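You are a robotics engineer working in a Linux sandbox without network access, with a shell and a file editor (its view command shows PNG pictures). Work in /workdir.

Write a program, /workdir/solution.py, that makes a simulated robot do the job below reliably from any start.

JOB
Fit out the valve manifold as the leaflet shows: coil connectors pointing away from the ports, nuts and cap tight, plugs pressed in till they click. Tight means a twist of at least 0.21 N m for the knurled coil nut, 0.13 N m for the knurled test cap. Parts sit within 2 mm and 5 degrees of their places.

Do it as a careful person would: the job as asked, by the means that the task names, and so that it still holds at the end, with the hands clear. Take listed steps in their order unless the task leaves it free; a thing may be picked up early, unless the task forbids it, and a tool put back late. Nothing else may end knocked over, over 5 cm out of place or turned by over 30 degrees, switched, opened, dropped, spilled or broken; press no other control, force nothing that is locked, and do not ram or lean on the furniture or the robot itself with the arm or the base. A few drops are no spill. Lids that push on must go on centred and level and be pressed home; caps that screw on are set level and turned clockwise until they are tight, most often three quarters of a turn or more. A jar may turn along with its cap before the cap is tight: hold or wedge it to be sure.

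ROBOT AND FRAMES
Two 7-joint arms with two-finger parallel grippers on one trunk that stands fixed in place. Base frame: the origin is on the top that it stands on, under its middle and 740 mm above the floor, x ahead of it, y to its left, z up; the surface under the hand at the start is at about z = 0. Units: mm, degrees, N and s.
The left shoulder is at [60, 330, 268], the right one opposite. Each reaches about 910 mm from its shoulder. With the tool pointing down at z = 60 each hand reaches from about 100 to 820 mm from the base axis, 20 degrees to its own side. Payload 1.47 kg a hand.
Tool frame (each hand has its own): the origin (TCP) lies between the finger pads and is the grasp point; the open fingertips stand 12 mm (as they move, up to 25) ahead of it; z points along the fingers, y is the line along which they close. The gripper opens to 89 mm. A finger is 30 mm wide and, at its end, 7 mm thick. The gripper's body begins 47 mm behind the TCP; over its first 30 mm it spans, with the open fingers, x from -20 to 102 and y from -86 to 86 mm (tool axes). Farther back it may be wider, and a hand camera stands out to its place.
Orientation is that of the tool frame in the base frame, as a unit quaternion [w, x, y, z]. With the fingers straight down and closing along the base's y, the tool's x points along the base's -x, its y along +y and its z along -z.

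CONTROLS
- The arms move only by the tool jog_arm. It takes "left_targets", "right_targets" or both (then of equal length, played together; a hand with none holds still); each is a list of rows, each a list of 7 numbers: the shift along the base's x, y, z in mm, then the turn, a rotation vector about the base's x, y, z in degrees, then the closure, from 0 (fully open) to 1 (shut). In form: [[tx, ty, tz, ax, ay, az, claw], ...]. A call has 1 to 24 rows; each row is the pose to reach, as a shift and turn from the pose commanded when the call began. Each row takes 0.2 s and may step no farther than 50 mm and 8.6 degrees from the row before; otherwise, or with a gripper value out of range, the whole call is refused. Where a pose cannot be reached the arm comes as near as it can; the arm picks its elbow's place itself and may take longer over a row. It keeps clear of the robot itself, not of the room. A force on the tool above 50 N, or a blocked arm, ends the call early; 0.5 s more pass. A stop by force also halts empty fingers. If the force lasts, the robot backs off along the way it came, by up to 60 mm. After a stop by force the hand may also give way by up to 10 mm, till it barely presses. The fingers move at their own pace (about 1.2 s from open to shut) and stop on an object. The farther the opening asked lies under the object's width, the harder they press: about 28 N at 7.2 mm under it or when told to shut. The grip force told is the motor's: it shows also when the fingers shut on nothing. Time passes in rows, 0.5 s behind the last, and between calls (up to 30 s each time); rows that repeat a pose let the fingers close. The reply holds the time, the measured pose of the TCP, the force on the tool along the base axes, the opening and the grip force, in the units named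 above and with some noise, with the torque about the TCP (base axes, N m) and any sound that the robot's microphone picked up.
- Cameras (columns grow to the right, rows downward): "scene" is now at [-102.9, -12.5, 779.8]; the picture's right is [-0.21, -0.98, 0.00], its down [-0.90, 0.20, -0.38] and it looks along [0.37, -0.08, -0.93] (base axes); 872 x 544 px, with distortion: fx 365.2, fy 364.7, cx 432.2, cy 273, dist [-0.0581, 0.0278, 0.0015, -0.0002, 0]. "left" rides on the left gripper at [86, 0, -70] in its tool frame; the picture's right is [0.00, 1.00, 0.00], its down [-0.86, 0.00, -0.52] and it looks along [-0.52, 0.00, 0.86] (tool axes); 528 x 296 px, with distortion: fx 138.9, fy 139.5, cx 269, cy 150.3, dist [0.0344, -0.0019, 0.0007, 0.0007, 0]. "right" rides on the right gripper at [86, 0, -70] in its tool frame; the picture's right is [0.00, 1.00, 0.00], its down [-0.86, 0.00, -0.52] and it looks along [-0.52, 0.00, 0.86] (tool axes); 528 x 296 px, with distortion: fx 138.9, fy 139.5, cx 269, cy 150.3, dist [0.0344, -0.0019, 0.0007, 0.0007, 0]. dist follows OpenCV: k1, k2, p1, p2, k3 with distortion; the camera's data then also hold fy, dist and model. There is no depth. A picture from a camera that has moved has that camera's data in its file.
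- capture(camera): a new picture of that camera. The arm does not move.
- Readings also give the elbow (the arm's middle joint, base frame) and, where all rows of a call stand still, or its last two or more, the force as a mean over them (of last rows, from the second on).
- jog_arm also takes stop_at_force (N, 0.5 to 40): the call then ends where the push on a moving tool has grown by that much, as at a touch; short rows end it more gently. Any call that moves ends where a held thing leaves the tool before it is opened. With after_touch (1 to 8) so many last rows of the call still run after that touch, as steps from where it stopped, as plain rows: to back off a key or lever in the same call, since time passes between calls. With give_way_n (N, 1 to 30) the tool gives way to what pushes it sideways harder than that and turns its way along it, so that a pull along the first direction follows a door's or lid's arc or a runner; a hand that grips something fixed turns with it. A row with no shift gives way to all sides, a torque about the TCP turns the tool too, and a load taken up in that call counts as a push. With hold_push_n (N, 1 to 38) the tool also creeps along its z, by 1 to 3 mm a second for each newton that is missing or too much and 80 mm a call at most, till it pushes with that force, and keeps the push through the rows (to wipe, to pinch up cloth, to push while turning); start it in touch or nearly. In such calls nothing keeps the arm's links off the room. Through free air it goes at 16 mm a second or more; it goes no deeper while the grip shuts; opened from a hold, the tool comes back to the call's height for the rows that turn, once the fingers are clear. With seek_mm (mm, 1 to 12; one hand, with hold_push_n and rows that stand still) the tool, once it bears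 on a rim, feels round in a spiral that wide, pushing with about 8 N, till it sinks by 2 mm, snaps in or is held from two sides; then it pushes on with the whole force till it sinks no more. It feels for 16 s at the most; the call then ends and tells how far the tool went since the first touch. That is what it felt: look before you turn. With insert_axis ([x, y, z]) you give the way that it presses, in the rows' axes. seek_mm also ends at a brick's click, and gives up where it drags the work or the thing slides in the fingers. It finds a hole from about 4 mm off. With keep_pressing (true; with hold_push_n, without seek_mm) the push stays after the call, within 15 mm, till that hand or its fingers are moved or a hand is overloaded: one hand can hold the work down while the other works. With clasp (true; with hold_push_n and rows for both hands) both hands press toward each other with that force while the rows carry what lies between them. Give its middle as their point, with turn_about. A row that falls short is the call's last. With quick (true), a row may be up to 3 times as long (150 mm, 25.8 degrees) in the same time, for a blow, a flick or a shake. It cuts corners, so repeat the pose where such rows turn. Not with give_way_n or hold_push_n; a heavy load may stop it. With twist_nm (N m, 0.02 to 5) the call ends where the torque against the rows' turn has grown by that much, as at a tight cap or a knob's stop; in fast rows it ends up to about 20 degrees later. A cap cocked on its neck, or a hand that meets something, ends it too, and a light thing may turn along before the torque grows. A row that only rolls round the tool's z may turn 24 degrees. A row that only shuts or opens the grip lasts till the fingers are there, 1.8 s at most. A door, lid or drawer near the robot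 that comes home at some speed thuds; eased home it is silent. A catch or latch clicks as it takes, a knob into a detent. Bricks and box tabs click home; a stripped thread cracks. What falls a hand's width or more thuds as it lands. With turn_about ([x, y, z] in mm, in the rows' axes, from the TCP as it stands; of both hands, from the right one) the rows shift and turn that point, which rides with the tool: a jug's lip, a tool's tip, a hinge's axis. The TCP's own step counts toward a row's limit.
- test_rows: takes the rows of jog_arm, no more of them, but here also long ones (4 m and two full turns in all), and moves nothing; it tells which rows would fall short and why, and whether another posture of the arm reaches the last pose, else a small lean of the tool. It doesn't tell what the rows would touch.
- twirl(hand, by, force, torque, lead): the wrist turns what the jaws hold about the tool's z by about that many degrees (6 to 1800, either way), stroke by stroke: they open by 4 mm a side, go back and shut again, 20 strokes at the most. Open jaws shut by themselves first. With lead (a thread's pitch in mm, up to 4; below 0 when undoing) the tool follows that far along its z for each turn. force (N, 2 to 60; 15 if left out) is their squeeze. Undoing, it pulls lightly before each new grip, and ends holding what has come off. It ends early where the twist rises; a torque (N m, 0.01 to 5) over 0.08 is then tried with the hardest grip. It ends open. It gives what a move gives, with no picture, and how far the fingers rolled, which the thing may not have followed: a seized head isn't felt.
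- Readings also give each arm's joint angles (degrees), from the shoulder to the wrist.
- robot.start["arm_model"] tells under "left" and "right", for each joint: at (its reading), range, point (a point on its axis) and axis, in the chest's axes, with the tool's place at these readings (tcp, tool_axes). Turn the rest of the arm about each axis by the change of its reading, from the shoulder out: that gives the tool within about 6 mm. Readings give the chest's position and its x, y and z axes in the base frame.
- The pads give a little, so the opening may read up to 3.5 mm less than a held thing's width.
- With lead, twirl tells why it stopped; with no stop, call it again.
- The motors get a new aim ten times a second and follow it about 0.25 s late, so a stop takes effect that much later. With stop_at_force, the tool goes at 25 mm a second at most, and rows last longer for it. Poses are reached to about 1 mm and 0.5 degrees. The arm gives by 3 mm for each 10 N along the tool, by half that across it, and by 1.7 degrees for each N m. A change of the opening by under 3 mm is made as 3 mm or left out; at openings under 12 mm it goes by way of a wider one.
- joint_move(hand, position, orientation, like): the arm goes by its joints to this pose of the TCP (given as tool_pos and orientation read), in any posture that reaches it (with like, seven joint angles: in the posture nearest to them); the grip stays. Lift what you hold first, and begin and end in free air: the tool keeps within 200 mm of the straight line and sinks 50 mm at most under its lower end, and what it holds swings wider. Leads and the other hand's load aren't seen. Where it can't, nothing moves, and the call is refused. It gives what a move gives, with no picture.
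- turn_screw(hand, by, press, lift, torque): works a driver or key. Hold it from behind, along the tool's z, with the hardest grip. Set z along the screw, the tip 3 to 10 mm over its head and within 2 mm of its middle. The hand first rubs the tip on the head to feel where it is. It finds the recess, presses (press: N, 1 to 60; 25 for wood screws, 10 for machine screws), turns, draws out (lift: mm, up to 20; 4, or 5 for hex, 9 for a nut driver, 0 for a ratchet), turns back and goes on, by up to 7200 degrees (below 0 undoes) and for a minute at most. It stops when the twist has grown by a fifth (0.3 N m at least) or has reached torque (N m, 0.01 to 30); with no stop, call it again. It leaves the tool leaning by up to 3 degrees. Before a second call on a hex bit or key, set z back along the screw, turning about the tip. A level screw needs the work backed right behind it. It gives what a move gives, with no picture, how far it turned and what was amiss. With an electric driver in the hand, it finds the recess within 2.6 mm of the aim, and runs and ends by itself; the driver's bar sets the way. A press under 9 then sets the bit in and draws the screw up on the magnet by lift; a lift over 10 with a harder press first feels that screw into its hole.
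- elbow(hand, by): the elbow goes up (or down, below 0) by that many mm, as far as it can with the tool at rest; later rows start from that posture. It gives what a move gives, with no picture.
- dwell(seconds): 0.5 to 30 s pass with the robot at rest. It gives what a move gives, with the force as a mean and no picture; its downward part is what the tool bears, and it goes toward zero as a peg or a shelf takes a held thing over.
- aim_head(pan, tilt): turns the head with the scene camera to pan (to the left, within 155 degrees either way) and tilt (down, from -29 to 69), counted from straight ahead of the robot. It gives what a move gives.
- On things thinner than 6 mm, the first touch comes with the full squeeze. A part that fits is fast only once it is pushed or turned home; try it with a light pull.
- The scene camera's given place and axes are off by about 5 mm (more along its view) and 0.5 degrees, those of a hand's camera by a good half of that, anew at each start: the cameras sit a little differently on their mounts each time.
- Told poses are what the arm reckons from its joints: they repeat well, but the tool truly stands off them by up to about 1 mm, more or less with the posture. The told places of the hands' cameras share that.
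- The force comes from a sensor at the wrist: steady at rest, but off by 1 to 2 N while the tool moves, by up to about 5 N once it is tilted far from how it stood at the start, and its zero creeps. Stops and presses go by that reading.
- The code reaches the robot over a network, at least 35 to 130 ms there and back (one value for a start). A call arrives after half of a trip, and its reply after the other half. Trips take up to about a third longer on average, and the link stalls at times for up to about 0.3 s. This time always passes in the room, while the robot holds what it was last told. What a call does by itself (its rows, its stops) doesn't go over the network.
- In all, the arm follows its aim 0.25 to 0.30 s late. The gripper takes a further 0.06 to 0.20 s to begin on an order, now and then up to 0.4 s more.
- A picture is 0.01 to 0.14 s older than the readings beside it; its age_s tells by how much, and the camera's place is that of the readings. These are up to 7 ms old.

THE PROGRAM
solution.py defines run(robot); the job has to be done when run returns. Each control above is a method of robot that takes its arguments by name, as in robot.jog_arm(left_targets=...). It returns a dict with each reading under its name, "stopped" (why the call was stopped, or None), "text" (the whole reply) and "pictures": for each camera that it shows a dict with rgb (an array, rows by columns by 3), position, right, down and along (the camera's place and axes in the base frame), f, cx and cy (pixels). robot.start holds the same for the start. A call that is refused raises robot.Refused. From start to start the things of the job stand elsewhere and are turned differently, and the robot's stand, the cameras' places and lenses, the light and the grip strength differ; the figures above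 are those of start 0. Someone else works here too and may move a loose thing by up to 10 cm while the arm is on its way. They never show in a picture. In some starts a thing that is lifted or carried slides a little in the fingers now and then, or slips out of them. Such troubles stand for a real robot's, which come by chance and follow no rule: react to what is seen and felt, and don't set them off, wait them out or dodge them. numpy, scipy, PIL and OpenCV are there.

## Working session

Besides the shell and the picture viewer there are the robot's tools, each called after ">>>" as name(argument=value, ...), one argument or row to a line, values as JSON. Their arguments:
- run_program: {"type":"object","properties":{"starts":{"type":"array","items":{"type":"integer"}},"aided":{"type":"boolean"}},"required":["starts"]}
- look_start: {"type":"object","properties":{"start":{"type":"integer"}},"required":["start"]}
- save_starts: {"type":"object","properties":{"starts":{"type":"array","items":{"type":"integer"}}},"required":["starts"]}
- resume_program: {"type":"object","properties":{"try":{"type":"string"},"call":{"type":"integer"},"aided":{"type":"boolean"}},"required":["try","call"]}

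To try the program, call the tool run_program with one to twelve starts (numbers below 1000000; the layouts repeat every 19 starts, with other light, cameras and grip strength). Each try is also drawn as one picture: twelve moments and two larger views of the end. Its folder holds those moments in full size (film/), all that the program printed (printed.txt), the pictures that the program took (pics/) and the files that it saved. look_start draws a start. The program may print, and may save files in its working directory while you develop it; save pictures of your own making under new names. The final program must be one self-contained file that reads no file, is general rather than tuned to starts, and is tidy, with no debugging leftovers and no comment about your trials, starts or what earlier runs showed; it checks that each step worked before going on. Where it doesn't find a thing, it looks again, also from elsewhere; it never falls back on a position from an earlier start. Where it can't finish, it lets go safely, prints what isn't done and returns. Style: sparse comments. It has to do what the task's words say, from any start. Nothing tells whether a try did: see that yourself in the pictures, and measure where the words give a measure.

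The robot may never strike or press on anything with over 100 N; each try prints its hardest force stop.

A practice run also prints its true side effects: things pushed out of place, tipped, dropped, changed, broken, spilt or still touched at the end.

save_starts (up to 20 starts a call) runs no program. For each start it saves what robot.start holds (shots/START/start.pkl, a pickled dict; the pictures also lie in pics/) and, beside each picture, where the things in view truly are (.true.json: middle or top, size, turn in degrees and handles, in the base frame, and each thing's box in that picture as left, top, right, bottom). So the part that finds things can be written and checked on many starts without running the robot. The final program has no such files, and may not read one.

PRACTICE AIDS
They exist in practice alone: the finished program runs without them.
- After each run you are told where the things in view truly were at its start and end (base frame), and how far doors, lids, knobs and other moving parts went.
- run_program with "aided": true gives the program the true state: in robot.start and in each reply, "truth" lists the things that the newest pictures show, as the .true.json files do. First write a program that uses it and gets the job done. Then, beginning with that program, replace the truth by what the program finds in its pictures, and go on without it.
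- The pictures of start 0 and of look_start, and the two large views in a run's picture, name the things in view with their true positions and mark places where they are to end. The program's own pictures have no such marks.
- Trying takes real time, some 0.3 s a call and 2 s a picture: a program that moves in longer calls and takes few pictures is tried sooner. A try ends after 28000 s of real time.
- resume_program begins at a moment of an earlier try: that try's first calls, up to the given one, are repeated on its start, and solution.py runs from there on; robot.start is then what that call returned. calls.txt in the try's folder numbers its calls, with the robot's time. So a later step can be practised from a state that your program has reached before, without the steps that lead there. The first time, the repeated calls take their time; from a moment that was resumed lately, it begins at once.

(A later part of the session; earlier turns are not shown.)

```bash
cd /workdir && cat src/a_head.py src/b_vision.py
```

```text
"""Fits out the valve manifold: coils, coil nuts, test cap and port plugs, in the leaflet's order.

Lengths are in mm, angles in degrees, forces in N. A hand pose is (x, y, z, swing, tilt): swing is
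the tool's yaw counted from the line out of the arm's own base, tilt its lean about the closing axis.
"""
from dataclasses import dataclass, field, replace
from functools import lru_cache
from itertools import product

import cv2
import numpy as np
from scipy.ndimage import map_coordinates
from scipy.optimize import least_squares
from scipy.spatial.transform import Rotation

DOWN = np.diag([-1.0, 1.0, -1.0])
TRAVEL_Z = 175.0
LANE = (320.0, 400.0)
SWING = (40.0, 320.0)


class Failure(Exception):
    """The job cannot go on."""


class Mishap(Exception):
    """A step did not work and can be tried again."""


def wrap(angle, period=360.0):
    return (angle + period / 2) % period - period / 2


def heading(angle):
    angle = np.radians(angle)
    return np.stack([np.cos(angle), np.sin(angle)], -1)


def bearing(vector):
    return np.degrees(np.arctan2(vector[..., 1], vector[..., 0]))


def norm(vectors):
    return np.linalg.norm(vectors, axis=-1)


def spin(yaw):
    c, s = heading(yaw)
    return np.array([[c, -s, 0.0], [s, c, 0.0], [0.0, 0.0, 1.0]])


def tipped(angle, axis='y'):
    return Rotation.from_euler(axis, angle, degrees=True).as_matrix()


def tool_axes(yaw, tilt):
    angles = np.stack(np.broadcast_arrays(yaw, tilt), -1)
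    return Rotation.from_euler('ZY', angles, degrees=True).as_matrix() @ DOWN


def raised(pose, height):
    return pose + np.array([0, 0, height, 0, 0])


def fingertip(width):
    """How far the fingertips stand ahead of the TCP at this opening."""
    return np.sqrt(55.0 ** 2 - (width / 2 - 8.9) ** 2) - 30.0


@dataclass(frozen=True)
class Solid:
    """An upright prism with a rounded-rectangle section: centre, half sides, corner radius, heights."""
    x: float
    y: float
    a: float
    b: float
    radius: float
    low: float
    high: float

    def vertices(self):
        around = heading(np.arange(7.5, 360, 15))
        ring = np.sign(around) * [self.a, self.b] + 1.006 * self.radius * around + [self.x, self.y]
        return np.vstack([np.c_[ring, np.full(len(ring), z)] for z in (self.low, self.high)])

    def distance(self, points):
        out = np.abs(points[..., :2] - [self.x, self.y]) - [self.a, self.b]
        side = norm(np.maximum(out, 0)) + np.minimum(out.max(-1), 0) - self.radius
        return np.maximum(side, np.maximum(points[..., 2] - self.high, self.low - points[..., 2]))


def cylinder(radius, low, high, x=0.0, y=0.0):
    return Solid(x, y, 0, 0, radius, low, high)


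STEMS = [(26.0, y) for y in (62.0, 0.0, -62.0)]
PORTS = [(-32.0, y) for y in (74.0, 39.0, -39.0, -74.0)]
TEST_POINT = (-32.0, 0.0)
MAT, DECK = 3.0, 34.5
SHAPES = {
    'coil': [Solid(0, 0, 9, 9, 10, 0, 44), Solid(22.5, 0, 4, 13, 0.5, 10, 37)],
    'nut': [cylinder(14, 0, 16)],
    'cap': [cylinder(11, 0, 19)],
    'plug': [cylinder(8, 0, 9), cylinder(11.5, 9, 11), cylinder(7.5, 11, 23)],
    'mat': [Solid(0, 0, 70, 115, 0, 0, MAT)],
    'manifold': [Solid(0, 0, 53, 93, 2, MAT, DECK), cylinder(7, DECK, 63, *TEST_POINT),
                 *(cylinder(6.5, DECK, 97, *stem) for stem in STEMS)],
    'leaflet': [Solid(50, y, 50, 70, 0, z, z + 102) for y in (-140, 0, 140) for z in (0, 102, 204)],
    'column': [cylinder(65, 0, 12), Solid(-70, 0, 22, 25, 0, 0, 70), *(cylinder(52, z, z + 100) for z in (0, 100, 200))],
    'shoulder': [cylinder(125, 200, 420)],
    'mast': [cylinder(49, 0, 48), cylinder(42, 48, 90), Solid(-5, 0, 76, 26, 0, 84, 112), cylinder(42, 65, 120, -88),
             *(cylinder(30, z, z + 80, 0.3 * (70 - z)) for z in range(110, 600, 80))],
}
# The ways in which a fallen part can rest, each with the lead in score that it needs over standing upright.
FALLEN = {
    'coil': [(tipped(angle, axis), 0.01) for axis in 'yx' for angle in (-90, 90)] + [(tipped(180), 0.01)],
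    'nut': [(tipped(90), 0.0), (tipped(180), 0.02)],
    'cap': [(tipped(90), 0.025), (tipped(180), 0.02)],
    'plug': [(tipped(108), 0.005), (tipped(69), 0.02), (tipped(180), 0.025)],
}
LEAFLET_INK = [(-195, -58, 25, 107), (-40, 90, 35, 85), (-30, 65, 85, 118), (102, 192, 168, 200), (-35, 195, 280, 298),
               (-190, -110, 190, 240)]
PINS = [Solid(32.5, 0, 5.5, 3.2, 0, 31, 32.4), *(Solid(32.5, y, 5.5, 0.7, 0, 20, 26.3) for y in (-9, 9))]
KINDS = {'grey': ('nut', 'coil'), 'green': ('coil',), 'yellow': ('plug', 'cap'), 'red': ('plug',), 'blue': ('plug',)}


@dataclass(eq=False)
class Thing:
    kind: str
    origin: np.ndarray
    axes: np.ndarray = field(default_factory=lambda: np.eye(3))
    colour: str = 'grey'
    score: float = 0.0
    grain: float = 9.0
    views: tuple = ()

    @property
    def height(self):
        return SHAPES[self.kind][-1 if self.kind == 'plug' else 0].high

    @property
    def centre(self):
        return self.to_world([0, 0, self.height / 2])

    @property
    def yaw(self):
        return bearing(self.axes[:, 0])

    @property
    def upright(self):
        return self.axes[2, 2] > 0.98

    @property
    def round(self):
        """True if it looks the same however it is turned on the table."""
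        return self.kind != 'coil' and abs(self.axes[2, 2]) > 0.98

    @property
    def solids(self):
        return SHAPES[self.kind] + PINS * (self.kind == 'coil')

    @property
    def lowest(self):
        return min(self.to_world(solid.vertices())[:, 2].min() for solid in self.solids)

    def lies_like(self, other):
        alike = (self.axes * other.axes).sum(0) > 0.97
        return self.kind == other.kind and (alike.all() if self.kind == 'coil' else alike[2])

    def to_world(self, points):
        return self.origin + np.asarray(points) @ self.axes.T

    def to_own(self, points):
        return (points - self.origin) @ self.axes

    def placed(self, origin, axes):
        """A copy of a thing that is given in the frame with this origin and these axes."""
        return Thing(self.kind, origin + axes @ self.origin, axes @ self.axes, self.colour)

    def relative(self, origin, axes):
        return self.placed(-origin @ axes, axes.T)

    def moved(self, twist):
        """A copy shifted by twist[:3] and turned about its middle by the rotation vector twist[3:]."""
        turn, centre = Rotation.from_rotvec(twist[3:], degrees=True).as_matrix(), self.centre
        return Thing(self.kind, centre + twist[:3] + turn @ (self.origin - centre), turn @ self.axes, self.colour)

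    def spun(self, yaw):
        return self.moved(np.r_[0, 0, 0, 0, 0, yaw])

    def hulls(self):
        return [self.to_world(solid.vertices()) for solid in SHAPES[self.kind]]

    def distance(self, points):
        own = self.to_own(points)
        return np.min([solid.distance(own) for solid in self.solids], 0)


class View:
    """A picture with its camera; pixels behind known obstacles are marked as blocked."""

    def __init__(self, picture, error=np.zeros(6), screens=()):
        self.picture, self.error = picture, error
        self.origin, self.axes = self.camera(error)
        rgb = picture['rgb'].astype(np.float32) + 1
        self.rgb = rgb / np.median(rgb[:len(rgb) * 2 // 3].reshape(-1, 3), 0).astype(np.float32)
        self.shade = self.rgb.min(2)
        self.blocked, self.mat = self.mask(screens), None

    def mask(self, hulls):
        mask = np.zeros(self.shade.shape, np.uint8)
        for vertices in hulls:
            ahead = vertices[(vertices - self.origin) @ self.axes[:, 2] > 5]
            if len(ahead) > 2:
                cv2.fillConvexPoly(mask, cv2.convexHull(self.project(ahead).round().astype(np.int32)), 1)
        return cv2.dilate(mask, np.ones((3, 3), np.uint8))

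    def veil(self, mat):
        """Paints the dark mat in the table's colour, so that coloured parts can be found on it too."""
        self.mat, inside = mat, self.mask(mat.hulls())
        around = (cv2.dilate(inside, np.ones((9, 9), np.uint8)) > inside) & (self.blocked == 0)
        if around.any():
            plain = np.clip((0.23 - np.ptp(self.rgb, axis=2)) / 0.15, 0, 1) * inside
            self.rgb += plain[..., None] * (np.median(self.rgb[around], 0) - self.rgb)
            self.shade = self.rgb.min(2)

    def floor(self, spot):
        return MAT if self.mat and self.mat.distance(spot * [1, 1, 0]) <= 0 else 0.0

    def camera(self, error):
        axes = np.c_[self.picture['right'], self.picture['down'], self.picture['along']]
        return self.picture['position'] + axes @ error[:3], axes @ Rotation.from_rotvec(error[3:], degrees=True).as_matrix()

    def project(self, points, error=None):
        origin, axes = (self.origin, self.axes) if error is None else self.camera(self.error + error)
        local = (points - origin) @ axes
        depth = np.maximum(local[..., 2], 1.0)
        x, y = local[..., 0] / depth, local[..., 1] / depth
        k1, k2, p1, p2, k3 = self.picture['dist']
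        r = np.minimum(x * x + y * y, 6.0)
        gain = 1 + r * (k1 + r * (k2 + r * k3))
        u = x * gain + np.clip(2 * p1 * x * y + p2 * (r + 2 * x * x), -0.1, 0.1)
        v = y * gain + np.clip(p1 * (r + 2 * y * y) + 2 * p2 * x * y, -0.1, 0.1)
        pixels = np.stack([self.picture['f'] * u + self.picture['cx'], self.picture['fy'] * v + self.picture['cy']], -1)
        return np.clip(pixels, -5000, 5000)

    def grain(self, point):
        """Millimetres to the pixel at this point."""
        return max((point - self.origin) @ self.axes[:, 2], 0.6 * norm(point - self.origin)) / self.picture['f']

    def covers(self, points):
        return norm(points[..., :2] - self.origin[:2]) < 1.5 * self.origin[2]

    def open_at(self, pixels):
        u, v = np.moveaxis(pixels.round().astype(int), -1, 0)
        rows, columns = self.blocked.shape
        inside = (u > 1) & (v > 1) & (u < columns - 2) & (v < rows - 2)
        return inside & (self.blocked[np.clip(v, 0, rows - 1), np.clip(u, 0, columns - 1)] == 0)

    def warp(self, points):
        pixels = self.project(points).astype(np.float32)
        return cv2.remap(self.rgb, pixels, None, cv2.INTER_LINEAR, borderMode=cv2.BORDER_REPLICATE), self.open_at(pixels)

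    def edges(self, pixels, normals, signs, reach):
        """The strongest step along each normal: brighter outside for sign 1, darker for -1, either for 0."""
        steps = np.arange(-reach - 0.6, reach + 0.61, 0.2)
        line = pixels[:, None] + steps[:, None] * normals[:, None]
        profile = map_coordinates(self.shade, [line[..., 1], line[..., 0]], order=3, mode='nearest')
        rise = (profile[:, 6:] - profile[:, :-6]) / np.maximum(profile.max(1, keepdims=True), 0.3)
        rise = np.where(signs[:, None] == 0, np.abs(rise), rise * signs[:, None])
        best = rise.argmax(1)
        good = (rise.max(1) > 0.08) & (best > 0) & (best < rise.shape[1] - 1) & self.open_at(pixels)
        return pixels + steps[3:-3][best, None] * normals, good


def circle(x, y, z, radius, count):
    around = np.c_[heading(np.arange(count) * 360 / count), np.zeros(count)]
    return np.array([x, y, z]) + radius * around, around


def mark_normals(view, points, outward):
    """Picture normals of level edges, given by their points and outward directions."""
    pixels = view.project(points)
    along = view.project(points + 0.1 * np.cross([0, 0, 1.0], outward)) - pixels
    normals = along[:, ::-1] * [1, -1] / np.maximum(norm(along), 1e-9)[:, None]
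    return normals * np.sign(((view.project(points + 0.1 * outward) - pixels) * normals).sum(1))[:, None]


def outline(view, thing):
    """Points of the thing on its visible edges, with their picture normals and signs."""
    rims = []
    for vertices in thing.hulls():
        pixels = view.project(vertices).astype(np.float32)
        order = cv2.convexHull(pixels, returnPoints=False)[:, 0]
        rims.append((vertices[order], pixels[order]))
    points, normals = [], []
    for vertices, pixels in rims:
        sides = np.roll(pixels, -1, 0) - pixels
        run = np.r_[0, np.cumsum(np.maximum(norm(sides), 1e-6))]
        marks = (np.arange(48) + 0.5) * run[-1] / 48
        index = np.searchsorted(run, marks) - 1
        share = ((marks - run[index]) / np.diff(run)[index])[:, None]
        spots = pixels[index] + share * sides[index]
        free = [all(cv2.pointPolygonTest(other, tuple(spot), True) < -0.4 for _, other in rims if other is not pixels)
                for spot in spots.tolist()]
        points.append((vertices[index] * (1 - share) + np.roll(vertices, -1, 0)[index] * share)[free])
        normals.append((sides[index][:, ::-1] * [1, -1] / np.diff(run)[index, None])[free])
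    signs = [np.ones(sum(map(len, points)))]
    if thing.kind == 'coil' and thing.axes[2, 2] > 0.9:
        for radius, sign in ((11.7, -1), (7.2, 1)):
            ring, outward = circle(0, 0, 44, radius, 16)
            points.append(thing.to_world(ring))
            normals.append(mark_normals(view, points[-1], outward @ thing.axes.T))
            signs.append(np.full(16, sign))
    return np.vstack(points), np.vstack(normals), np.concatenate(signs)


def fit(view, thing, reaches=(5.0, 3.0, 1.5)):
    """Slides the thing over the table until its outline lies on the edges, which blur shifts toward the dark side."""
    moves = np.eye(6)[[0, 1] if thing.round else [0, 1, 5]]
    for reach in reaches:
        points, normals, signs = outline(view, thing)
        found, good = view.edges(view.project(points), normals, signs, max(reach / view.grain(thing.centre), 1.3) + 0.6)
        own = thing.to_own(points)

        def misfit(values):
            blur, amounts = values[0], values[1:]
            gaps = ((view.project(thing.moved(amounts @ moves).to_world(own)) - found) * normals).sum(1)
            return np.r_[(gaps - blur * signs)[good], 0.02 * amounts, 2 * (blur - 0.4)]

        result = least_squares(misfit, np.zeros(len(moves) + 1), loss='cauchy', f_scale=max(reach / 4, 0.8), max_nfev=8)
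        thing = thing.moved(result.x[1:] @ moves)
    return thing


def colour_name(tint):
    red, green, blue = tint / max(tint)
    leads = {'red': red - green - 0.3, 'yellow': min(red, green) - blue - 0.2,
             'blue': blue - max(red, green) - 0.16, 'green': green - max(red, blue) - 0.08}
    return next((name for name, lead in leads.items() if lead > 0), 'grey')


def faces(view, thing):
    """The thing's faces in painting order, each with a label: 1 side, 2 end, 3 ring or floor, 4 bore, 5 pins, 6 socket."""
    eye, layers = thing.to_own(view.origin), []
    for solid in sorted(SHAPES[thing.kind], key=lambda solid: -solid.distance(eye)):
        vertices = solid.vertices()
        layers.append((vertices, 1))
        if not solid.low < eye[2] < solid.high:
            layers.append((np.split(vertices, 2)[int(eye[2] > solid.high)], 2))
    if thing.kind == 'coil':
        pins = [(pin.vertices(), 5) for pin in PINS]
        layers = layers + [(Solid(27, 0, 0, 13, 0, 10, 37).vertices(), 6), *pins] if eye[0] > 27 else pins + layers
< truncated lines 354-360 >
... points, label in layers]


def appraise(view, thing):
    """How much of the picture around the thing a flat-shaded drawing of it explains, and the thing's tint."""
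    centre = thing.centre
    ray = (centre - view.origin) / norm(centre - view.origin)
    across = np.cross(ray, view.axes[:, 1])
    frame = np.array([across, np.cross(ray, across)]) / norm(across)
    step = 1.25 if thing.kind == 'coil' else 0.6
    offsets = np.stack(np.meshgrid(*[np.arange(-40, 41)] * 2), -1)
    rgb, seen = view.warp(centre + step * offsets @ frame)

    def paint(layers):
        canvas = np.zeros((243, 243), np.uint8)
        for vertices, label in layers:
            rays = vertices - view.origin
            flat = (rays * (norm(centre - view.origin) / (rays @ ray))[:, None]) @ frame.T * 3 / step + 121
            cv2.fillConvexPoly(canvas, cv2.convexHull((16 * flat).round().astype(np.int32)), label, shift=4)
        return canvas

    def soft(mask, blur):
        return cv2.GaussianBlur(cv2.resize(mask.astype(np.float32), (81, 81), interpolation=cv2.INTER_AREA), (0, 0), blur)

    labels, blur = paint(faces(view, thing)), 0.65 * view.grain(centre) / step
    regions = [soft(labels == label, blur) for label in range(1, 7)]
    table = 1 - sum(regions)
    footprint = paint([(vertices * [1, 1, 0] + [0, 0, thing.origin[2] * thing.upright], 1) for vertices in thing.hulls()])
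    body = table < 0.5
    nearby = cv2.distanceTransform((~body).astype(np.uint8), cv2.DIST_L2, 3) < 13
    window = seen & (norm(offsets) < 34 if thing.kind == 'coil' else nearby & (norm(offsets) < 40))
    if (body & window).sum() < 0.6 * body.sum() or (~body & window).sum() < 250:
        return 0.0, np.ones(3)
    sideways = frame @ np.cross(thing.axes[:, 2], ray)
    streaks = [regions[0] * wave(pitch * offsets @ sideways / (norm(sideways) + 1e-6))
               for wave in (np.sin, np.cos) for pitch in (0.15, 0.3) if thing.kind != 'coil']
    basis = np.stack([table, *regions, table * soft(footprint, 6), table * offsets[..., 0] / 40,
                      table * offsets[..., 1] / 40, *streaks], -1)[window]
    stiffness = np.diag([0.01] * 10 + [5] * len(streaks))
    colours = np.linalg.solve(basis.T @ basis + stiffness, basis.T @ rgb[window])
    colours[6] = np.clip(colours[6], 0.15 * colours[0], 0.55 * colours[0])
    error = np.abs(rgb[window] - basis @ colours).sum() / np.abs(rgb[window] - np.median(rgb[window & ~body], 0)).sum()
    areas = basis[:, 1:3].sum(0)
    tint = areas @ colours[1:3] / areas.sum() / np.maximum(colours[0], 0.05)
    end, ring, bore = colours[2:5].sum(1)
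    belied = regions[3].sum() > 1 and (ring < 1.3 * end if thing.kind == 'coil' and regions[2].any() else bore > 0.8 * end)
    return (1 - error - belied * (0.2 if thing.upright else 0.1)) * (tint.min() < 0.85), np.maximum(tint, 0.01)


def rate(view, thing, earlier=()):
    """The thing with its colour and its mean score in this picture and the earlier ones."""
    score, tint = appraise(view, thing)
    score = np.mean([score, *(appraise(other, fit(other, thing, (2.5, 1.5)))[0] for other in earlier)])
    return replace(thing, colour=colour_name(tint), score=float(score), grain=view.grain(thing.centre))


def resting(kind, axes, view, spot):
    """A thing of this kind lying on the table, its middle seen where the spot is."""
    thing = Thing(kind, np.zeros(3), axes)
    lift = thing.centre[2] - thing.lowest + view.floor(spot)
    ray = spot - view.origin
    return thing.moved(np.r_[view.origin + ray * (lift - view.origin[2]) / ray[2] - thing.centre, 0, 0, 0])


def under_ring(view, coil):
    """The coil moved so that its bright top ring lies on the best such ring nearby."""
    offsets = np.stack(np.meshgrid(*[np.arange(-44.0, 45)] * 2), -1)
    shade = view.warp(coil.centre + [0, 0, 22] + offsets @ np.eye(2, 3))[0].min(2)
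    radius = norm(offsets[24:-24, 24:-24])
    ring, bore, body = (cv2.filter2D(shade, -1, (mask / mask.sum()).astype(np.float32))
                        for mask in (abs(radius - 9.5) < 2, radius < 5, abs(radius - 16) < 2))
    contrast = (2 * ring - bore - body - np.maximum(bore, body)) - 9 * (norm(offsets) > 26)
    return coil.moved(np.r_[offsets.reshape(-1, 2)[contrast.argmax()], 0, 0, 0, 0])


def over_shade(view, coil):
    """The coil moved so that its outline takes in the darkest patch nearby."""
    centre, offsets = coil.centre, np.stack(np.meshgrid(*[np.arange(-80.0, 81, 2)] * 2), -1)
    rgb, seen = view.warp(centre + offsets @ np.eye(2, 3))
    mask = np.zeros((61, 61), np.uint8)
    for vertices in coil.hulls():
        rays = vertices - view.origin
        flat = (view.origin + rays * (centre[2] - view.origin[2]) / rays[:, 2:] - centre)[:, :2] / 2 + 30
        cv2.fillConvexPoly(mask, cv2.convexHull(flat.clip(-99, 160).round().astype(np.int32)), 1)
    match = cv2.filter2D(np.clip(0.5 - rgb.min(2), -0.1, 0.1) * seen, -1, mask.astype(np.float32))
    return coil.moved(np.r_[offsets.reshape(-1, 2)[np.where(norm(offsets) < 26, match, -np.inf).argmax()], 0, 0, 0, 0])


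def best_turn(view, thing, earlier):
    """The thing turned and slid on the table to where it best explains the pictures."""
    if thing.kind == 'coil' and thing.upright:
        starts = list(map(under_ring(view, thing).spun, range(0, 360, 18)))
    elif thing.kind == 'coil':
        starts = [over_shade(view, thing.spun(yaw)) for yaw in range(0, 360, 15)]
    else:
        starts = [fit(view, thing.spun(yaw), (6.0,)) for yaw in range(0, 1 if thing.round else 360, 24)]
    starts = sorted(starts, key=lambda start: -sum(appraise(other, start)[0] for other in (view, *earlier)))[:4]
    return max((rate(view, fit(view, start), earlier) for start in starts), key=lambda guess: guess.score)


def identify(view, spot, kinds, upset, earlier=()):
    """The part that best explains the spot; the kinds in upset may also lie on a side or on their heads."""
    guesses = []
    for kind in kinds:
        first = rate(view, resting(kind, np.eye(3), view, spot))
        if first.score > 0 and kind in KINDS[first.colour]:
            for axes, lead in [(np.eye(3), 0.0)] + FALLEN[kind] * (kind in upset):
                guess = best_turn(view, resting(kind, axes, view, spot), earlier)
                guesses.append(replace(guess, score=guess.score - lead))
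    return max((thing for thing in guesses if thing.kind in KINDS[thing.colour]), key=lambda thing: thing.score, default=None)


def table_grid(z, step):
    return np.stack([*np.meshgrid(np.arange(-110, 570, step), np.arange(-800, 800, step), indexing='ij')], -1) \
        @ np.eye(2, 3) + [0, 0, z]


def blobs(view):
    """Spots that are darker than the table around them, each with the kinds that its size and colour allow."""
    grid = table_grid(10, 2.5)
    rgb, seen = view.warp(grid)
    seen &= view.covers(grid)
    coarse = np.clip(rgb[::3, ::3] * 120, 1, 255).astype(np.uint8)
    coarse[~seen[::3, ::3]] = np.median(coarse[seen[::3, ::3]], 0) if seen.sum() > 99 else 120
    table = cv2.resize(cv2.medianBlur(coarse, 25), rgb.shape[1::-1]) / 120
    darker = np.clip((0.9 - (rgb / table).min(2)) / 0.18, 0, 1) * seen
    coloured = np.clip((np.ptp(rgb / table, axis=2) - 0.12) / 0.12, 0, 1)
    spots = []
    for dark, sigma, window, kinds in ((darker * (1 - coloured), 3.2, 9, ('nut',)), (darker * coloured, 3.2, 9, ('cap', 'plug')),
                                       (cv2.morphologyEx(darker, cv2.MORPH_CLOSE, np.ones((5, 5))), 7.5, 19, ('coil',))):
        depth = cv2.GaussianBlur(dark, (0, 0), sigma) - cv2.GaussianBlur(dark, (0, 0), 2.5 * sigma)
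        peaks = (depth > 0.27) & (depth == cv2.dilate(depth, np.ones((window, window), np.uint8)))
        spots += [(spot, kinds) for spot in grid[peaks]]
    return spots


def find_parts(view, wanted, upset):
    found = [identify(view, spot, [kind for kind in kinds if kind in wanted], upset) for spot, kinds in blobs(view)]
    least = {'coil': 0.42} if 'coil' in upset else {}
    found, parts = [thing for thing in found if thing and thing.score > least.get(thing.kind, 0.5)], []
    for thing in sorted(found, key=lambda thing: -thing.score - 0.1 * (thing.kind == 'coil')):
        if all(other.distance(thing.centre) > 4 and thing.distance(other.centre) > 4 for other in parts):
            parts.append(thing)
    return parts


def find_manifold(view, yaws):
    """Rough pose of the manifold from its dark ports and the dark mat under it, with a score."""
    step, maps = 2.5, []
    for z in (MAT, DECK):
        rgb, seen = view.warp(table_grid(z, step))
        maps.append((np.clip((0.6 - rgb.max(2)) / 0.25, 0, 1) * seen).astype(np.float32))
    offsets = step * np.stack(np.meshgrid(*[np.arange(-62, 63)] * 2, indexing='ij'), -1)
    best = (-1.0, None)
    for yaw in yaws:
        own = offsets @ spin(yaw)[:2, :2]
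        mat, deck = (np.abs(own) - [70, 115]).max(-1), (np.abs(own) - [55, 95]).max(-1)
        port = np.min([norm(own - port) for port in PORTS], 0)
        masks = (((mat < -2) & (deck > 2), (mat > 3) & (mat < 16)), (port < 7, (port > 11) & (deck < -3)))
        score = sum(cv2.filter2D(dark, -1, (on / on.sum() - off / off.sum()).astype(np.float32))
                    for dark, (on, off) in zip(maps, masks))
        if score.max() > best[0]:
            where = np.unravel_index(score.argmax(), score.shape)
            best = (score.max(), Thing('manifold', table_grid(0, step)[where], spin(yaw)))
    best[1].score = float(best[0])
    return best[1]


def find_leaflet(view):
    """Pose of the leaning leaflet from the large dark pictures printed on it, with a score."""
    sheet = np.stack(np.meshgrid(np.arange(-900, 901, 6.0), np.arange(6, 300, 6.0)), -1) @ np.eye(3)[1:]
    across, up = np.moveaxis(sheet[:, 115:186, 1:], -1, 0)
    paper = np.ones(across.shape, np.float32)
    for right, left, low, high in LEAFLET_INK:
        paper[(across > right) & (across < left) & (up > low) & (up < high)] = 0
    best = Thing('leaflet', np.zeros(3), score=-1.0)
    for yaw in range(-15, 16, 3):
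        axes = Rotation.from_euler('ZY', [yaw, 27], degrees=True).as_matrix()
        for x in range(360, 680, 6):
            rgb, seen = view.warp([x, 0, 0] + sheet @ axes.T)
            match = cv2.matchTemplate(np.where(seen, np.minimum(rgb.min(2), 0.8), 0.7), paper, cv2.TM_CCOEFF_NORMED)[0]
            if match.max() > best.score:
                best = Thing('leaflet', [x, 0, 0] + axes[:, 1] * (6 * match.argmax() - 690), axes, score=match.max())
    return best


def manifold_marks():
    """Level edges of the manifold: points, outward directions and signs."""
    marks = [(*circle(*port, DECK, 9, 20), 1) for port in PORTS]
    marks += [(*circle(*stem, 97, 5, 12), 0) for stem in STEMS] + [(*circle(*TEST_POINT, 62.7, 5, 12), 0)]
    for half, z, sign in (((54.5, 94.5), DECK, -1), ((70, 115), MAT, 1)):
        for outward in np.array([(1, 0), (-1, 0), (0, 1), (0, -1)]):
            along = np.linspace(-0.85, 0.85, 16)[:, None] * np.abs(outward[::-1])
            marks.append((np.c_[(outward + along) * half, np.full(16, z)], np.tile([*outward, 0], (16, 1)), sign))
    return (np.vstack([m[0] for m in marks]), np.vstack([m[1] for m in marks]),
            np.concatenate([np.full(len(m[0]), m[2]) for m in marks]))


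def fit_manifold(views, manifold, reach=3, calibrate=False):
    """Fits the camera's mounting error (if asked), the edges' blur and the manifold's pose to the pictures."""
    points, outward, signs = manifold_marks()
    values = np.r_[np.zeros(7), manifold.origin[:2], manifold.yaw]
    stiffness = np.r_[np.array([0.3, 0.3, 0.2, 2, 2, 2]) * (1 if calibrate else 1000), 3]

    def placed(values):
        return Thing('manifold', np.r_[values[7:9], 0], spin(values[9]))

    for reach in (*range(reach, 1, -1), 1.5, 1.5):
        thing, matches, visible = placed(values), [], 0
        world = thing.to_world(points)
        for view in views:
            # The deck can hide the mat's edge, and its own edge shows only against its side or the mat.
            rays = thing.to_own(view.origin) - points
            at_deck, at_mat = (np.abs(points + rays * (z - points[:, 2:]) / rays[:, 2:])[:, :2] for z in (DECK, MAT))
            hidden = (points[:, 2] == MAT) & (at_deck < [58, 98]).all(1) | (signs < 0) & (at_mat > [68, 113]).any(1)
            normals = mark_normals(view, world, outward @ thing.axes.T)
            found, good = view.edges(view.project(world, values[:6]), normals, signs, reach)
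            matches.append((view, good & ~hidden, found, normals))
            visible += max((view.open_at(view.project(world)) & ~hidden).sum(), 60)

        def misfit(values):
            world = placed(values).to_world(points)
            gaps = [(((view.project(world, values[:6]) - found) * normals).sum(1) + values[6] * signs)[good]
                    for view, good, found, normals in matches]
            return np.concatenate([*gaps, np.repeat(values[:7] * stiffness / 4, 16)])

        result = least_squares(misfit, values, loss='cauchy', f_scale=max(reach / 5, 0.6), max_nfev=12)
        values = result.x
    manifold = placed(values)
    manifold.score = float((np.abs(result.fun[:-112]) < 0.5).sum() / visible)
    return manifold, values[:6]


def hand_solids(width):
    """Corner points of the hand's convex pieces in the tool frame."""
    def block(*levels):
        return np.array([(x, y, z) for xs, ys, z in levels for x in xs for y in ys], float)

    half, tip, knuckle = width / 2, fingertip(width), 60 + 0.3 * width
    pieces = [block(((-20, 37), (-51, 51), -47), ((-20, 37), (-51, 51), -75)),
              block(((-60, 45), (-51, 51), -75), ((-60, 45), (-51, 51), -150)),
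              block(((72, 110), (-20, 20), -62), ((40, 110), (-20, 20), -100))]
    for side in (-1, 1):
        def span(inner, outer):
            return side * inner, side * outer
        pieces += [block(((-15, 15), span(half, half + 7), tip), ((-15, 15), span(half, half + 8), tip - 40)),
                   block(((-10, 10), span(half, half + 13), tip - 9), ((-13, 13), span(half, half + 17), tip - 45)),
                   block(((-16, 16), span(half, half + 19), tip - 42), ((-18, 18), span(half, knuckle), -45),
                         ((-18, 18), span(half, knuckle), -65))]
    return pieces


@lru_cache
def hand_points(width):
    """Points all over the hand and the wrist in the tool frame."""
    clouds = [circle(0, 0, z, 55, 16)[0] for z in range(-300, -150, 30)]
    for index, piece in enumerate(hand_solids(width)):
        levels = piece.reshape(-1, 2, 2, 3)
        counts = (np.ptp(piece, axis=0)[[2, 0, 1]] / (14 if index < 3 else 6)).astype(int) + 2
        grid = np.indices(counts).reshape(3, -1).T / (counts - 1)
        skin = grid[(grid % 1 == 0).any(1)] * (np.array(levels.shape[:3]) - 1)
        clouds.append(np.stack([map_coordinates(levels[..., i], skin.T, order=1) for i in range(3)], -1))
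    return np.vstack(clouds)
```

```bash
cd /workdir && cat src/c_arm.py src/e_job.py
```

```text
class Arm:
    def __init__(self, robot, side):
        self.robot, self.side = robot, side
        self.sign = 1 if side == 'left' else -1
        self.state = robot.start
        self.model = robot.start['arm_model'][side]
        self.shoulder = np.add(robot.start['chest position'], self.model['point'][0])
        self.base = self.shoulder[:2]
        self.opening = self.width
        self.camera_error = np.zeros(6)
        self.parked = False
        self.heard = ''
        self.held = None

    def read(self, name):
        return np.array(self.state[f'{self.side}_{name}'], float)

    @property
    def position(self):
        return self.read('tool_pos')

    @property
    def axes(self):
        return Rotation.from_quat(np.roll(self.read('orientation'), -1)).as_matrix()

    @property
    def width(self):
        return float(self.read('width'))

    @property
    def force(self):
        mean = self.state.get(f'{self.side}_mean force')
        return self.read('ft_force') if mean is None else np.array(mean, float)

    @property
    def pose(self):
        yaw, tilt, _ = Rotation.from_matrix(self.axes @ DOWN).as_euler('ZYX', degrees=True)
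        rough = 180 + self.sign * self.read('joint angles')[6]
        swing = rough + wrap(yaw - bearing(self.position[:2] - self.base) - rough)
        return np.r_[self.position, swing, tilt]

    @property
    def load(self):
        return self.held.placed(self.position, self.axes)

    @property
    def claw(self):
        return float(np.clip(1 - (self.opening - 1) / 87.8, 0, 1))

    def yaw(self, poses):
        return poses[..., 3] + bearing(poses[..., :2] - self.base)

    def frame(self, pose):
        return pose[:3], tool_axes(self.yaw(pose), pose[4])

    def poses(self, positions, yaws, tilt):
        swings = (yaws - bearing(positions[..., :2] - self.base)) % 360
        return np.concatenate([positions, np.stack(np.broadcast_arrays(swings, tilt), -1)], -1)

    def wrists(self, poses):
        """Middles of the wrist joint, which stands off the tool's axis toward the shoulder."""
        along = tool_axes(self.yaw(poses), poses[:, 4])[:, :, 2]
        behind = poses[:, :3] - 247 * along
        aside = np.cross(along, np.cross(self.shoulder - behind, along))
        return behind + aside * 76 / np.maximum(norm(aside), 76)[:, None]

    def hulls(self):
        return [self.position + piece @ self.axes.T for piece in hand_solids(self.width)]

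    def call(self, name, **arguments):
        self.state = getattr(self.robot, name)(**arguments)
        self.heard += str(self.state.get('heard') or '')
        self.parked = False
        return self.state['stopped']

    def jog(self, rows, **options):
        return self.call('jog_arm', **{f'{self.side}_targets': np.asarray(rows, float).tolist()}, **options)

    def shift(self, offset, step=45.0, **options):
        """Moves by an offset from the commanded pose and settles."""
        count = int(np.clip(np.ceil(norm(offset) / step), 1, 22))
        shares = np.minimum(np.arange(1, count + 3) / count, 1)
        return self.jog([[*(share * np.asarray(offset)), 0, 0, 0, self.claw] for share in shares], **options)

    def turn(self, angle, pivot=None, step=23.5, **options):
        """Turns about the upright line through the TCP, or through the pivot, once the fingers are set."""
        if pivot is not None:
            step, options['turn_about'] = min(step, 8.2), [*(pivot[:2] - self.position[:2]), 0]
        angles = np.linspace(0, angle, int(np.ceil(abs(angle) / step)) + 1)
        return self.jog([[0, 0, 0, 0, 0, turn, self.claw] for turn in [*angles, angle]], **options)

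    def grip(self, opening, offset=None):
        """Sets the fingers, after a small shift if one is given."""
        rows = [] if offset is None else [[*offset, 0, 0, 0, self.claw]] * 2
        if opening != self.opening:
            self.opening = opening
            self.jog(rows + [[*(np.zeros(3) if offset is None else offset), 0, 0, 0, self.claw]])

    def sample(self, waypoints, step=44.0):
        """Poses along the waypoints, no more than one row apart."""
        poses, last = [], self.pose
        for pose in np.asarray(waypoints, float):
            if poses and np.allclose(pose, last):
                continue
            fine = last + np.linspace(0, 1, 21)[:, None] * (pose - last)
            turn = 20 * np.abs(np.diff(np.unwrap(self.yaw(fine), period=360))).max()
            count = int(max(norm(pose[:3] - last[:3]) / step, np.hypot(turn, pose[4] - last[4]) / 7.6)) + 1
            poses += [last + (pose - last) * (i + 1) / count for i in range(count)]
            last = pose
        return np.array(poses)

    def rows(self, poses, position, axes):
        turns = Rotation.from_matrix(tool_axes(self.yaw(poses), poses[:, 4]) @ axes.T).as_rotvec(degrees=True)
        for i in range(1, len(turns)):
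            other = turns[i] * (1 - 360 / max(norm(turns[i]), 1e-6))
            if norm(other - turns[i - 1]) < norm(turns[i] - turns[i - 1]):
                turns[i] = other
        return np.c_[poses[:, :3] - position, turns, np.full(len(poses), self.claw)]

    def follow(self, waypoints, step=44.0, **options):
        """Runs through the waypoints; True if the hand got to the last one."""
        poses = self.sample(waypoints, step)
        poses = np.vstack([poses, poses[-1]])
        position, axes = self.position, self.axes
        for part in np.array_split(poses, np.ceil(len(poses) / 22)):
            if self.jog(self.rows(part, position, axes), **options) or norm(self.position - part[-1, :3]) > 8:
                return False
            position, axes = self.frame(part[-1])
        error = self.pose - poses[-1]
        return norm(error[:3]) < 3 and norm(error[3:]) < 3

    def can_follow(self, waypoints):
        poses = self.sample(waypoints)
        keep = np.unique(np.linspace(0, len(poses) - 1, 24).round().astype(int))
        rows = self.rows(poses, self.position, self.axes)[keep]
        try:
            return 'fall short' not in self.robot.test_rows(**{f'{self.side}_targets': rows.tolist()})['text']
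        except self.robot.Refused:
            return False

    def route(self, goal):
        """Waypoints up, along the lane between the bases and the leaflet, and down to the goal."""
        start, goal = self.pose, np.asarray(goal, float)
        height = max(TRAVEL_Z, min(start[2], goal[2]))
        over_start, over_goal = start.copy(), goal.copy()
        over_start[2], over_goal[2] = start[2] if start[2] > height - 15 else height, max(goal[2], height)
        if norm(goal[:2] - start[:2]) < 130 and norm(goal[3:] - start[3:]) < 25:
            return [over_start, over_goal, goal]
        first, last = (np.r_[pose[:4], np.clip(pose[4], -30, 28)] for pose in (over_start, over_goal))
        lane = [np.r_[np.clip(pose[0], *LANE), pose[1:]] for pose in (first, last)]
        return [over_start, first, *lane, last, over_goal, goal]

    def rise(self):
        if self.position[2] < TRAVEL_Z - 5:
            self.shift([0, 0, TRAVEL_Z - self.position[2]])

    def travel(self, goal):
        """Goes to the goal, with a second go if the arm falls short on the way."""
        return self.follow(self.route(goal)) or (not self.state['stopped'] and self.follow(self.route(goal)))

    def straighten(self):
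        """Brings the elbow back above the line from the base to the hand."""
        joints = self.read('joint angles')
        if self.read('elbow')[2] < 480 or abs(joints[4]) > 25:
            pose = self.pose
            like = [-self.sign * bearing(pose[:2] - self.base), -10, 0, 120, 0, 70, self.sign * (pose[3] - 180)]
            try:
                self.call('joint_move', hand=self.side, position=self.position.tolist(),
                          orientation=self.read('orientation').tolist(), like=[float(q) for q in like])
            except self.robot.Refused:
                pass

    def park(self):
        if not self.parked:
            self.travel([LANE[0], self.base[1] + 310 * self.sign, 250, 180, 0])
            self.straighten()
            self.parked = True



class Fitter:
    def __init__(self, robot):
        self.bench = Bench(robot)
        self.planner = Planner(self.bench)
        self.glances = []

    def is_ambiguous(self, kind):
        return kind == 'coil' or kind in self.bench.upset

    def approach(self, seat):
        """Looks down on a part for the seat and plans its move from what is seen there."""
        move = next(filter(None, (self.planner.plan(parts, seat) for parts in self.bench.search(seat))), None)
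        if not move:
            raise Mishap(f'no {seat.kind} was found that a hand can take')
        arm, above, self.glances = move.arm, raised(move.pick, TRAVEL_Z - move.pick[2]), []
        arm.grip(move.opening or handling_of(move.part).opening)
        for pose in [self.planner.sidelong(arm, above), above] if self.is_ambiguous(seat.kind) else [above]:
            arm.travel(pose)
            self.glances.append(self.bench.view(arm))
        self.bench.note(self.glances[-1])
        near = [part for part in self.bench.matching(seat) if norm(part.centre - move.part.centre) < 25]
        if not near:
            self.bench.doubted.append(move.part)
        move = self.planner.plan(near, seat)
        if not move:
            raise Mishap('the part is not where it was seen')
        return move

    def examine(self, arm, expected):
        """Measures the part from close by, unless it is hidden there, and makes sure that it lies as expected."""
        view = self.bench.view(arm)
        self.bench.loose.remove(expected)
        part = rate(view, fit(view, expected, (5.0, 3.0, 1.5, 1.5)))
        if part.score < 0.45 and view.open_at(view.project(np.vstack(expected.hulls()))).mean() < 0.75:
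            return expected
        if self.is_ambiguous(expected.kind):
            earlier = (*self.glances, *expected.views[:4])
            other = identify(view, part.centre, self.bench.wanted, self.bench.upset, earlier)
            if other and other.score > rate(view, part, earlier).score + 0.01 and not other.lies_like(part):
                self.bench.loose.append(replace(other, grain=0.0, views=(view, *earlier)))
                raise Mishap('the part lies otherwise than it seemed')
        if part.score < 0.45 or norm(part.centre - expected.centre) > 6 or part.colour != expected.colour:
            self.bench.doubted.append(expected)
            raise Mishap('the part is not where it was seen')
        return part

    def grasp(self, move):
        arm, handling = move.arm, handling_of(move.part)
        arm.grip(move.opening or handling.opening)
        if not arm.travel(raised(move.pick, 45)):
            self.planner.tested.insert(0, (arm, move.pick, False))
            raise Mishap('the hand did not get over the part')
        part = self.examine(arm, move.part)
        pose = self.aim(arm, move.pick, move.part.relative(*arm.frame(move.pick)), part)
        if not arm.follow([raised(pose, 30), pose], stop_at_force=6):
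            self.bench.upset.add(part.kind)
            if arm.state['stopped']:
                self.planner.shunned.append((arm, move.pick))
            else:
                self.planner.tested.insert(0, (arm, move.pick, False))
            raise Mishap('the hand did not get down to the part')
        arm.grip(0)
        # A coil that stands askew between the pads reads too wide.
        least, most = (-3, 0.7 if part.kind == 'coil' else 3) if part.upright else (-9, 3)
        if not (arm.width > 10 if move.opening else least < arm.width - handling.width < most):
            if arm.width > 10:
                self.bench.upset.add(part.kind)
            if part.kind == 'plug' and part.upright and arm.width > 17:
                # The fingers met the flange, so the plug stands on its head.
                self.bench.loose.append(replace(part.moved(np.r_[0, 0, 0, 0, 180, 0]), score=1.0, grain=0.0))
            raise Mishap('the fingers did not close on the part')
        held = part.relative(arm.position, arm.axes)
        arm.held = held.moved(np.r_[0, -held.centre[1], 0, 0, 0, 0])

    @staticmethod
    def aim(arm, pose, held, target):
        """The pose near this one at which the held thing is on the target."""
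        yaw = arm.yaw(pose)
        if not target.round:
            yaw += bearing(target.axes @ held.placed(*arm.frame(pose)).axes[0])
        return arm.poses(target.origin - tool_axes(yaw, pose[4]) @ held.origin, yaw, pose[4])

    def check_grip(self, arm):
        if arm.width < 10 or 'left the tool' in (arm.state['stopped'] or ''):
            self.bench.upset.add(arm.held.kind)
            arm.held = None
            raise Mishap('the part slipped out of the fingers')

    def check_carry(self, arm, arrived):
        self.check_grip(arm)
        if not arrived:
            raise Mishap('the hand did not get to its place')

    @staticmethod
    def release(arm, opening):
        arm.grip(opening)
        arm.held = None
        arm.rise()

    def set_down(self, arm, pose):
        self.check_carry(arm, arm.travel(raised(pose, 20)))
        arm.shift([0, 0, -26], stop_at_force=4)
        self.check_grip(arm)
        part = arm.load
        self.release(arm, arm.width + 16)
        self.bench.loose.append(replace(part.moved(np.r_[0, 0, -part.lowest, 0, 0, 0]), score=1.0))
        if abs(pose[4]) > 30:
            arm.park()

    def install(self, move, seat):
        arm, handling = move.arm, HANDLING[seat.kind]
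        lift = handling.entry - handling.seat + 14
        goal = self.aim(arm, move.place, arm.held, self.bench.on_manifold(seat))
        self.check_carry(arm, arm.travel(raised(goal, max(lift, 150 - goal[2]))))
        self.bench.track_manifold(arm)
        target = self.bench.on_manifold(seat)
        goal = self.aim(arm, move.place, arm.held, target)
        self.check_carry(arm, arm.follow([raised(goal, lift)]))
        arm.heard = ''
        arm.follow([raised(goal, lift - 6), raised(goal, -3)], stop_at_force=10 if seat.kind == 'coil' else 6)
        self.check_grip(arm)
        if handling.thread:
            self.start_thread(arm, goal, move.stroke)
            self.tighten(arm, goal, target, move.stroke)
        elif seat.kind == 'plug':
            self.press(arm, goal)
        else:
            self.slide(arm, goal)
        self.release(arm, handling.release)
        self.bench.filled.append(seat)

    def seek(self, arm):
        """Feels around for the opening that the part may have missed."""
        arm.jog([[0, 0, 0, 0, 0, 0, arm.claw]] * 3, hold_push_n=9, seek_mm=4, insert_axis=[0, 0, -1])
        self.check_grip(arm)

    def slide(self, arm, goal):
        if arm.position[2] > goal[2] + 12:
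            self.seek(arm)
            arm.shift([0, 0, goal[2] - 3 - arm.position[2]], stop_at_force=10)
        if arm.position[2] > goal[2] + 12:
            raise Mishap('the coil did not go down over its stem')

    def press(self, arm, goal):
        def clicked():
            return arm.heard.rfind('snap') > arm.heard.rfind('pop')

        if not clicked() and arm.position[2] > goal[2] + 5:
            self.seek(arm)
        for _ in range(12):
            if clicked() or arm.force[2] > 28:
                break
            arm.shift([0, 0, -2], step=1)
        if not clicked():
            raise Mishap('the plug did not click home')

    @staticmethod
    def is_fast(arm):
        """Tries the part with a light pull."""
        height = arm.position[2]
        for _ in range(4):
            arm.shift([0, 0, 2.5 + 0.35 * max(arm.force[2], 0)])
            if arm.position[2] > height + 2 or arm.force[2] < -3:
                break
        fast = arm.position[2] <= height + 2
        arm.shift([0, 0, 0.35 * arm.force[2] if fast else height - arm.position[2]])
        return fast

    def start_thread(self, arm, goal, stroke):
        """Turns the part under a light push until it holds against a pull."""
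        angle = min(stroke, 170)
        for attempt in range(3):
            if attempt:
                arm.shift([0, 0, 8])
                arm.turn(angle, arm.load.origin)
                arm.shift([0, 0, -16], stop_at_force=6)
            if attempt or arm.position[2] > goal[2] + HANDLING[arm.held.kind].thread + 1.3:
                self.seek(arm)
            arm.shift([0, 0, -1.8])
            arm.turn(-angle, arm.load.origin)
            self.check_grip(arm)
            if self.is_fast(arm):
                return
        self.bench.upset.add(arm.held.kind)
        raise Mishap('the thread did not catch')

    def tighten(self, arm, goal, target, stroke):
        """Screws the part down stroke by stroke, then slowly to well over its least torque."""
        handling, leaning = HANDLING[target.kind], abs(goal[4]) > 1
        stroke = min(stroke, 170) if leaning else stroke
        target = Thing(target.kind, np.r_[arm.load.origin[:2], target.origin[2]])
        held, arm.held = target.relative(*arm.frame(self.planner.grasps(arm, target, goal[4])[0])), None
        snug, reserve = False, 0.085
        for _ in range(50):
            pivot = target.origin if leaning else None
            arm.opening = handling.release
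            arm.turn(min(goal[3] - arm.pose[3], 50 if snug else 360), pivot)
            arm.grip(0, 0.8 * (raised(self.aim(arm, arm.pose, held, target), 1.5)[:3] - arm.position))
            if abs(arm.width - handling.width) > 5:
                break
            centre = arm.position + arm.axes @ held.origin
            if not snug:
                snug = bool(arm.turn(-stroke, pivot, twist_nm=0.08))
            elif arm.turn(-50, pivot, step=2.5, twist_nm=handling.torque + reserve):
                return
            else:
                # Either it was not snug yet or the pads slip at that torque.
                snug, reserve = False, max(0.7 * reserve, 0.02)
            target.origin[:2] += 0.5 * ((centre + arm.position + arm.axes @ held.origin) / 2 - target.origin)[:2]
        raise Failure(f'the {target.kind} did not get tight')

    def free_hands(self):
        """Takes the hands up out of the work and puts down what they hold."""
        for arm in self.bench.arms:
            if arm.held and arm.position[2] < TRAVEL_Z - 5 and arm.shift([0, 0, 15], stop_at_force=25):
                arm.held = None
            if not arm.held:
                arm.grip(max(arm.opening, arm.width + 6 * (arm.opening == 0)))
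            arm.rise()
        for arm in self.bench.arms:
            if arm.held:
                try:
                    self.set_down(arm, self.planner.aside(arm))
                except Mishap:
                    if arm.held:
                        arm.shift([0, 0, -arm.load.lowest - 5], stop_at_force=4)
                        self.release(arm, arm.width + 16)

    def fit(self, kind, colour, place):
        seat, trouble = Thing(kind, np.r_[place, HANDLING[kind].seat], colour=colour), f'the {kind} did not come upright'
        for _ in range(20):
            try:
                move = self.approach(self.bench.on_manifold(seat))
                self.grasp(move)
                if move.home:
                    return self.install(move, seat)
                self.set_down(move.arm, move.place)
            except Mishap as mishap:
                trouble = mishap
                self.recover()
        raise Failure(trouble)

    def recover(self):
        self.free_hands()
        for arm in self.bench.arms:
            if not arm.parked:
                self.bench.note(self.bench.view(arm))


def run(robot):
    fitter, steps = Fitter(robot), list(LEAFLET_STEPS)
    try:
        fitter.bench.survey()
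        while steps:
            fitter.fit(*steps[0])
            steps.pop(0)
    except (Failure, robot.Refused) as failure:
        fitter.free_hands()
        print(f'Stopped: {failure}. Not done:', ', '.join(f'{colour} {kind}' for kind, colour, _ in steps))
    fitter.bench.use(None)
```

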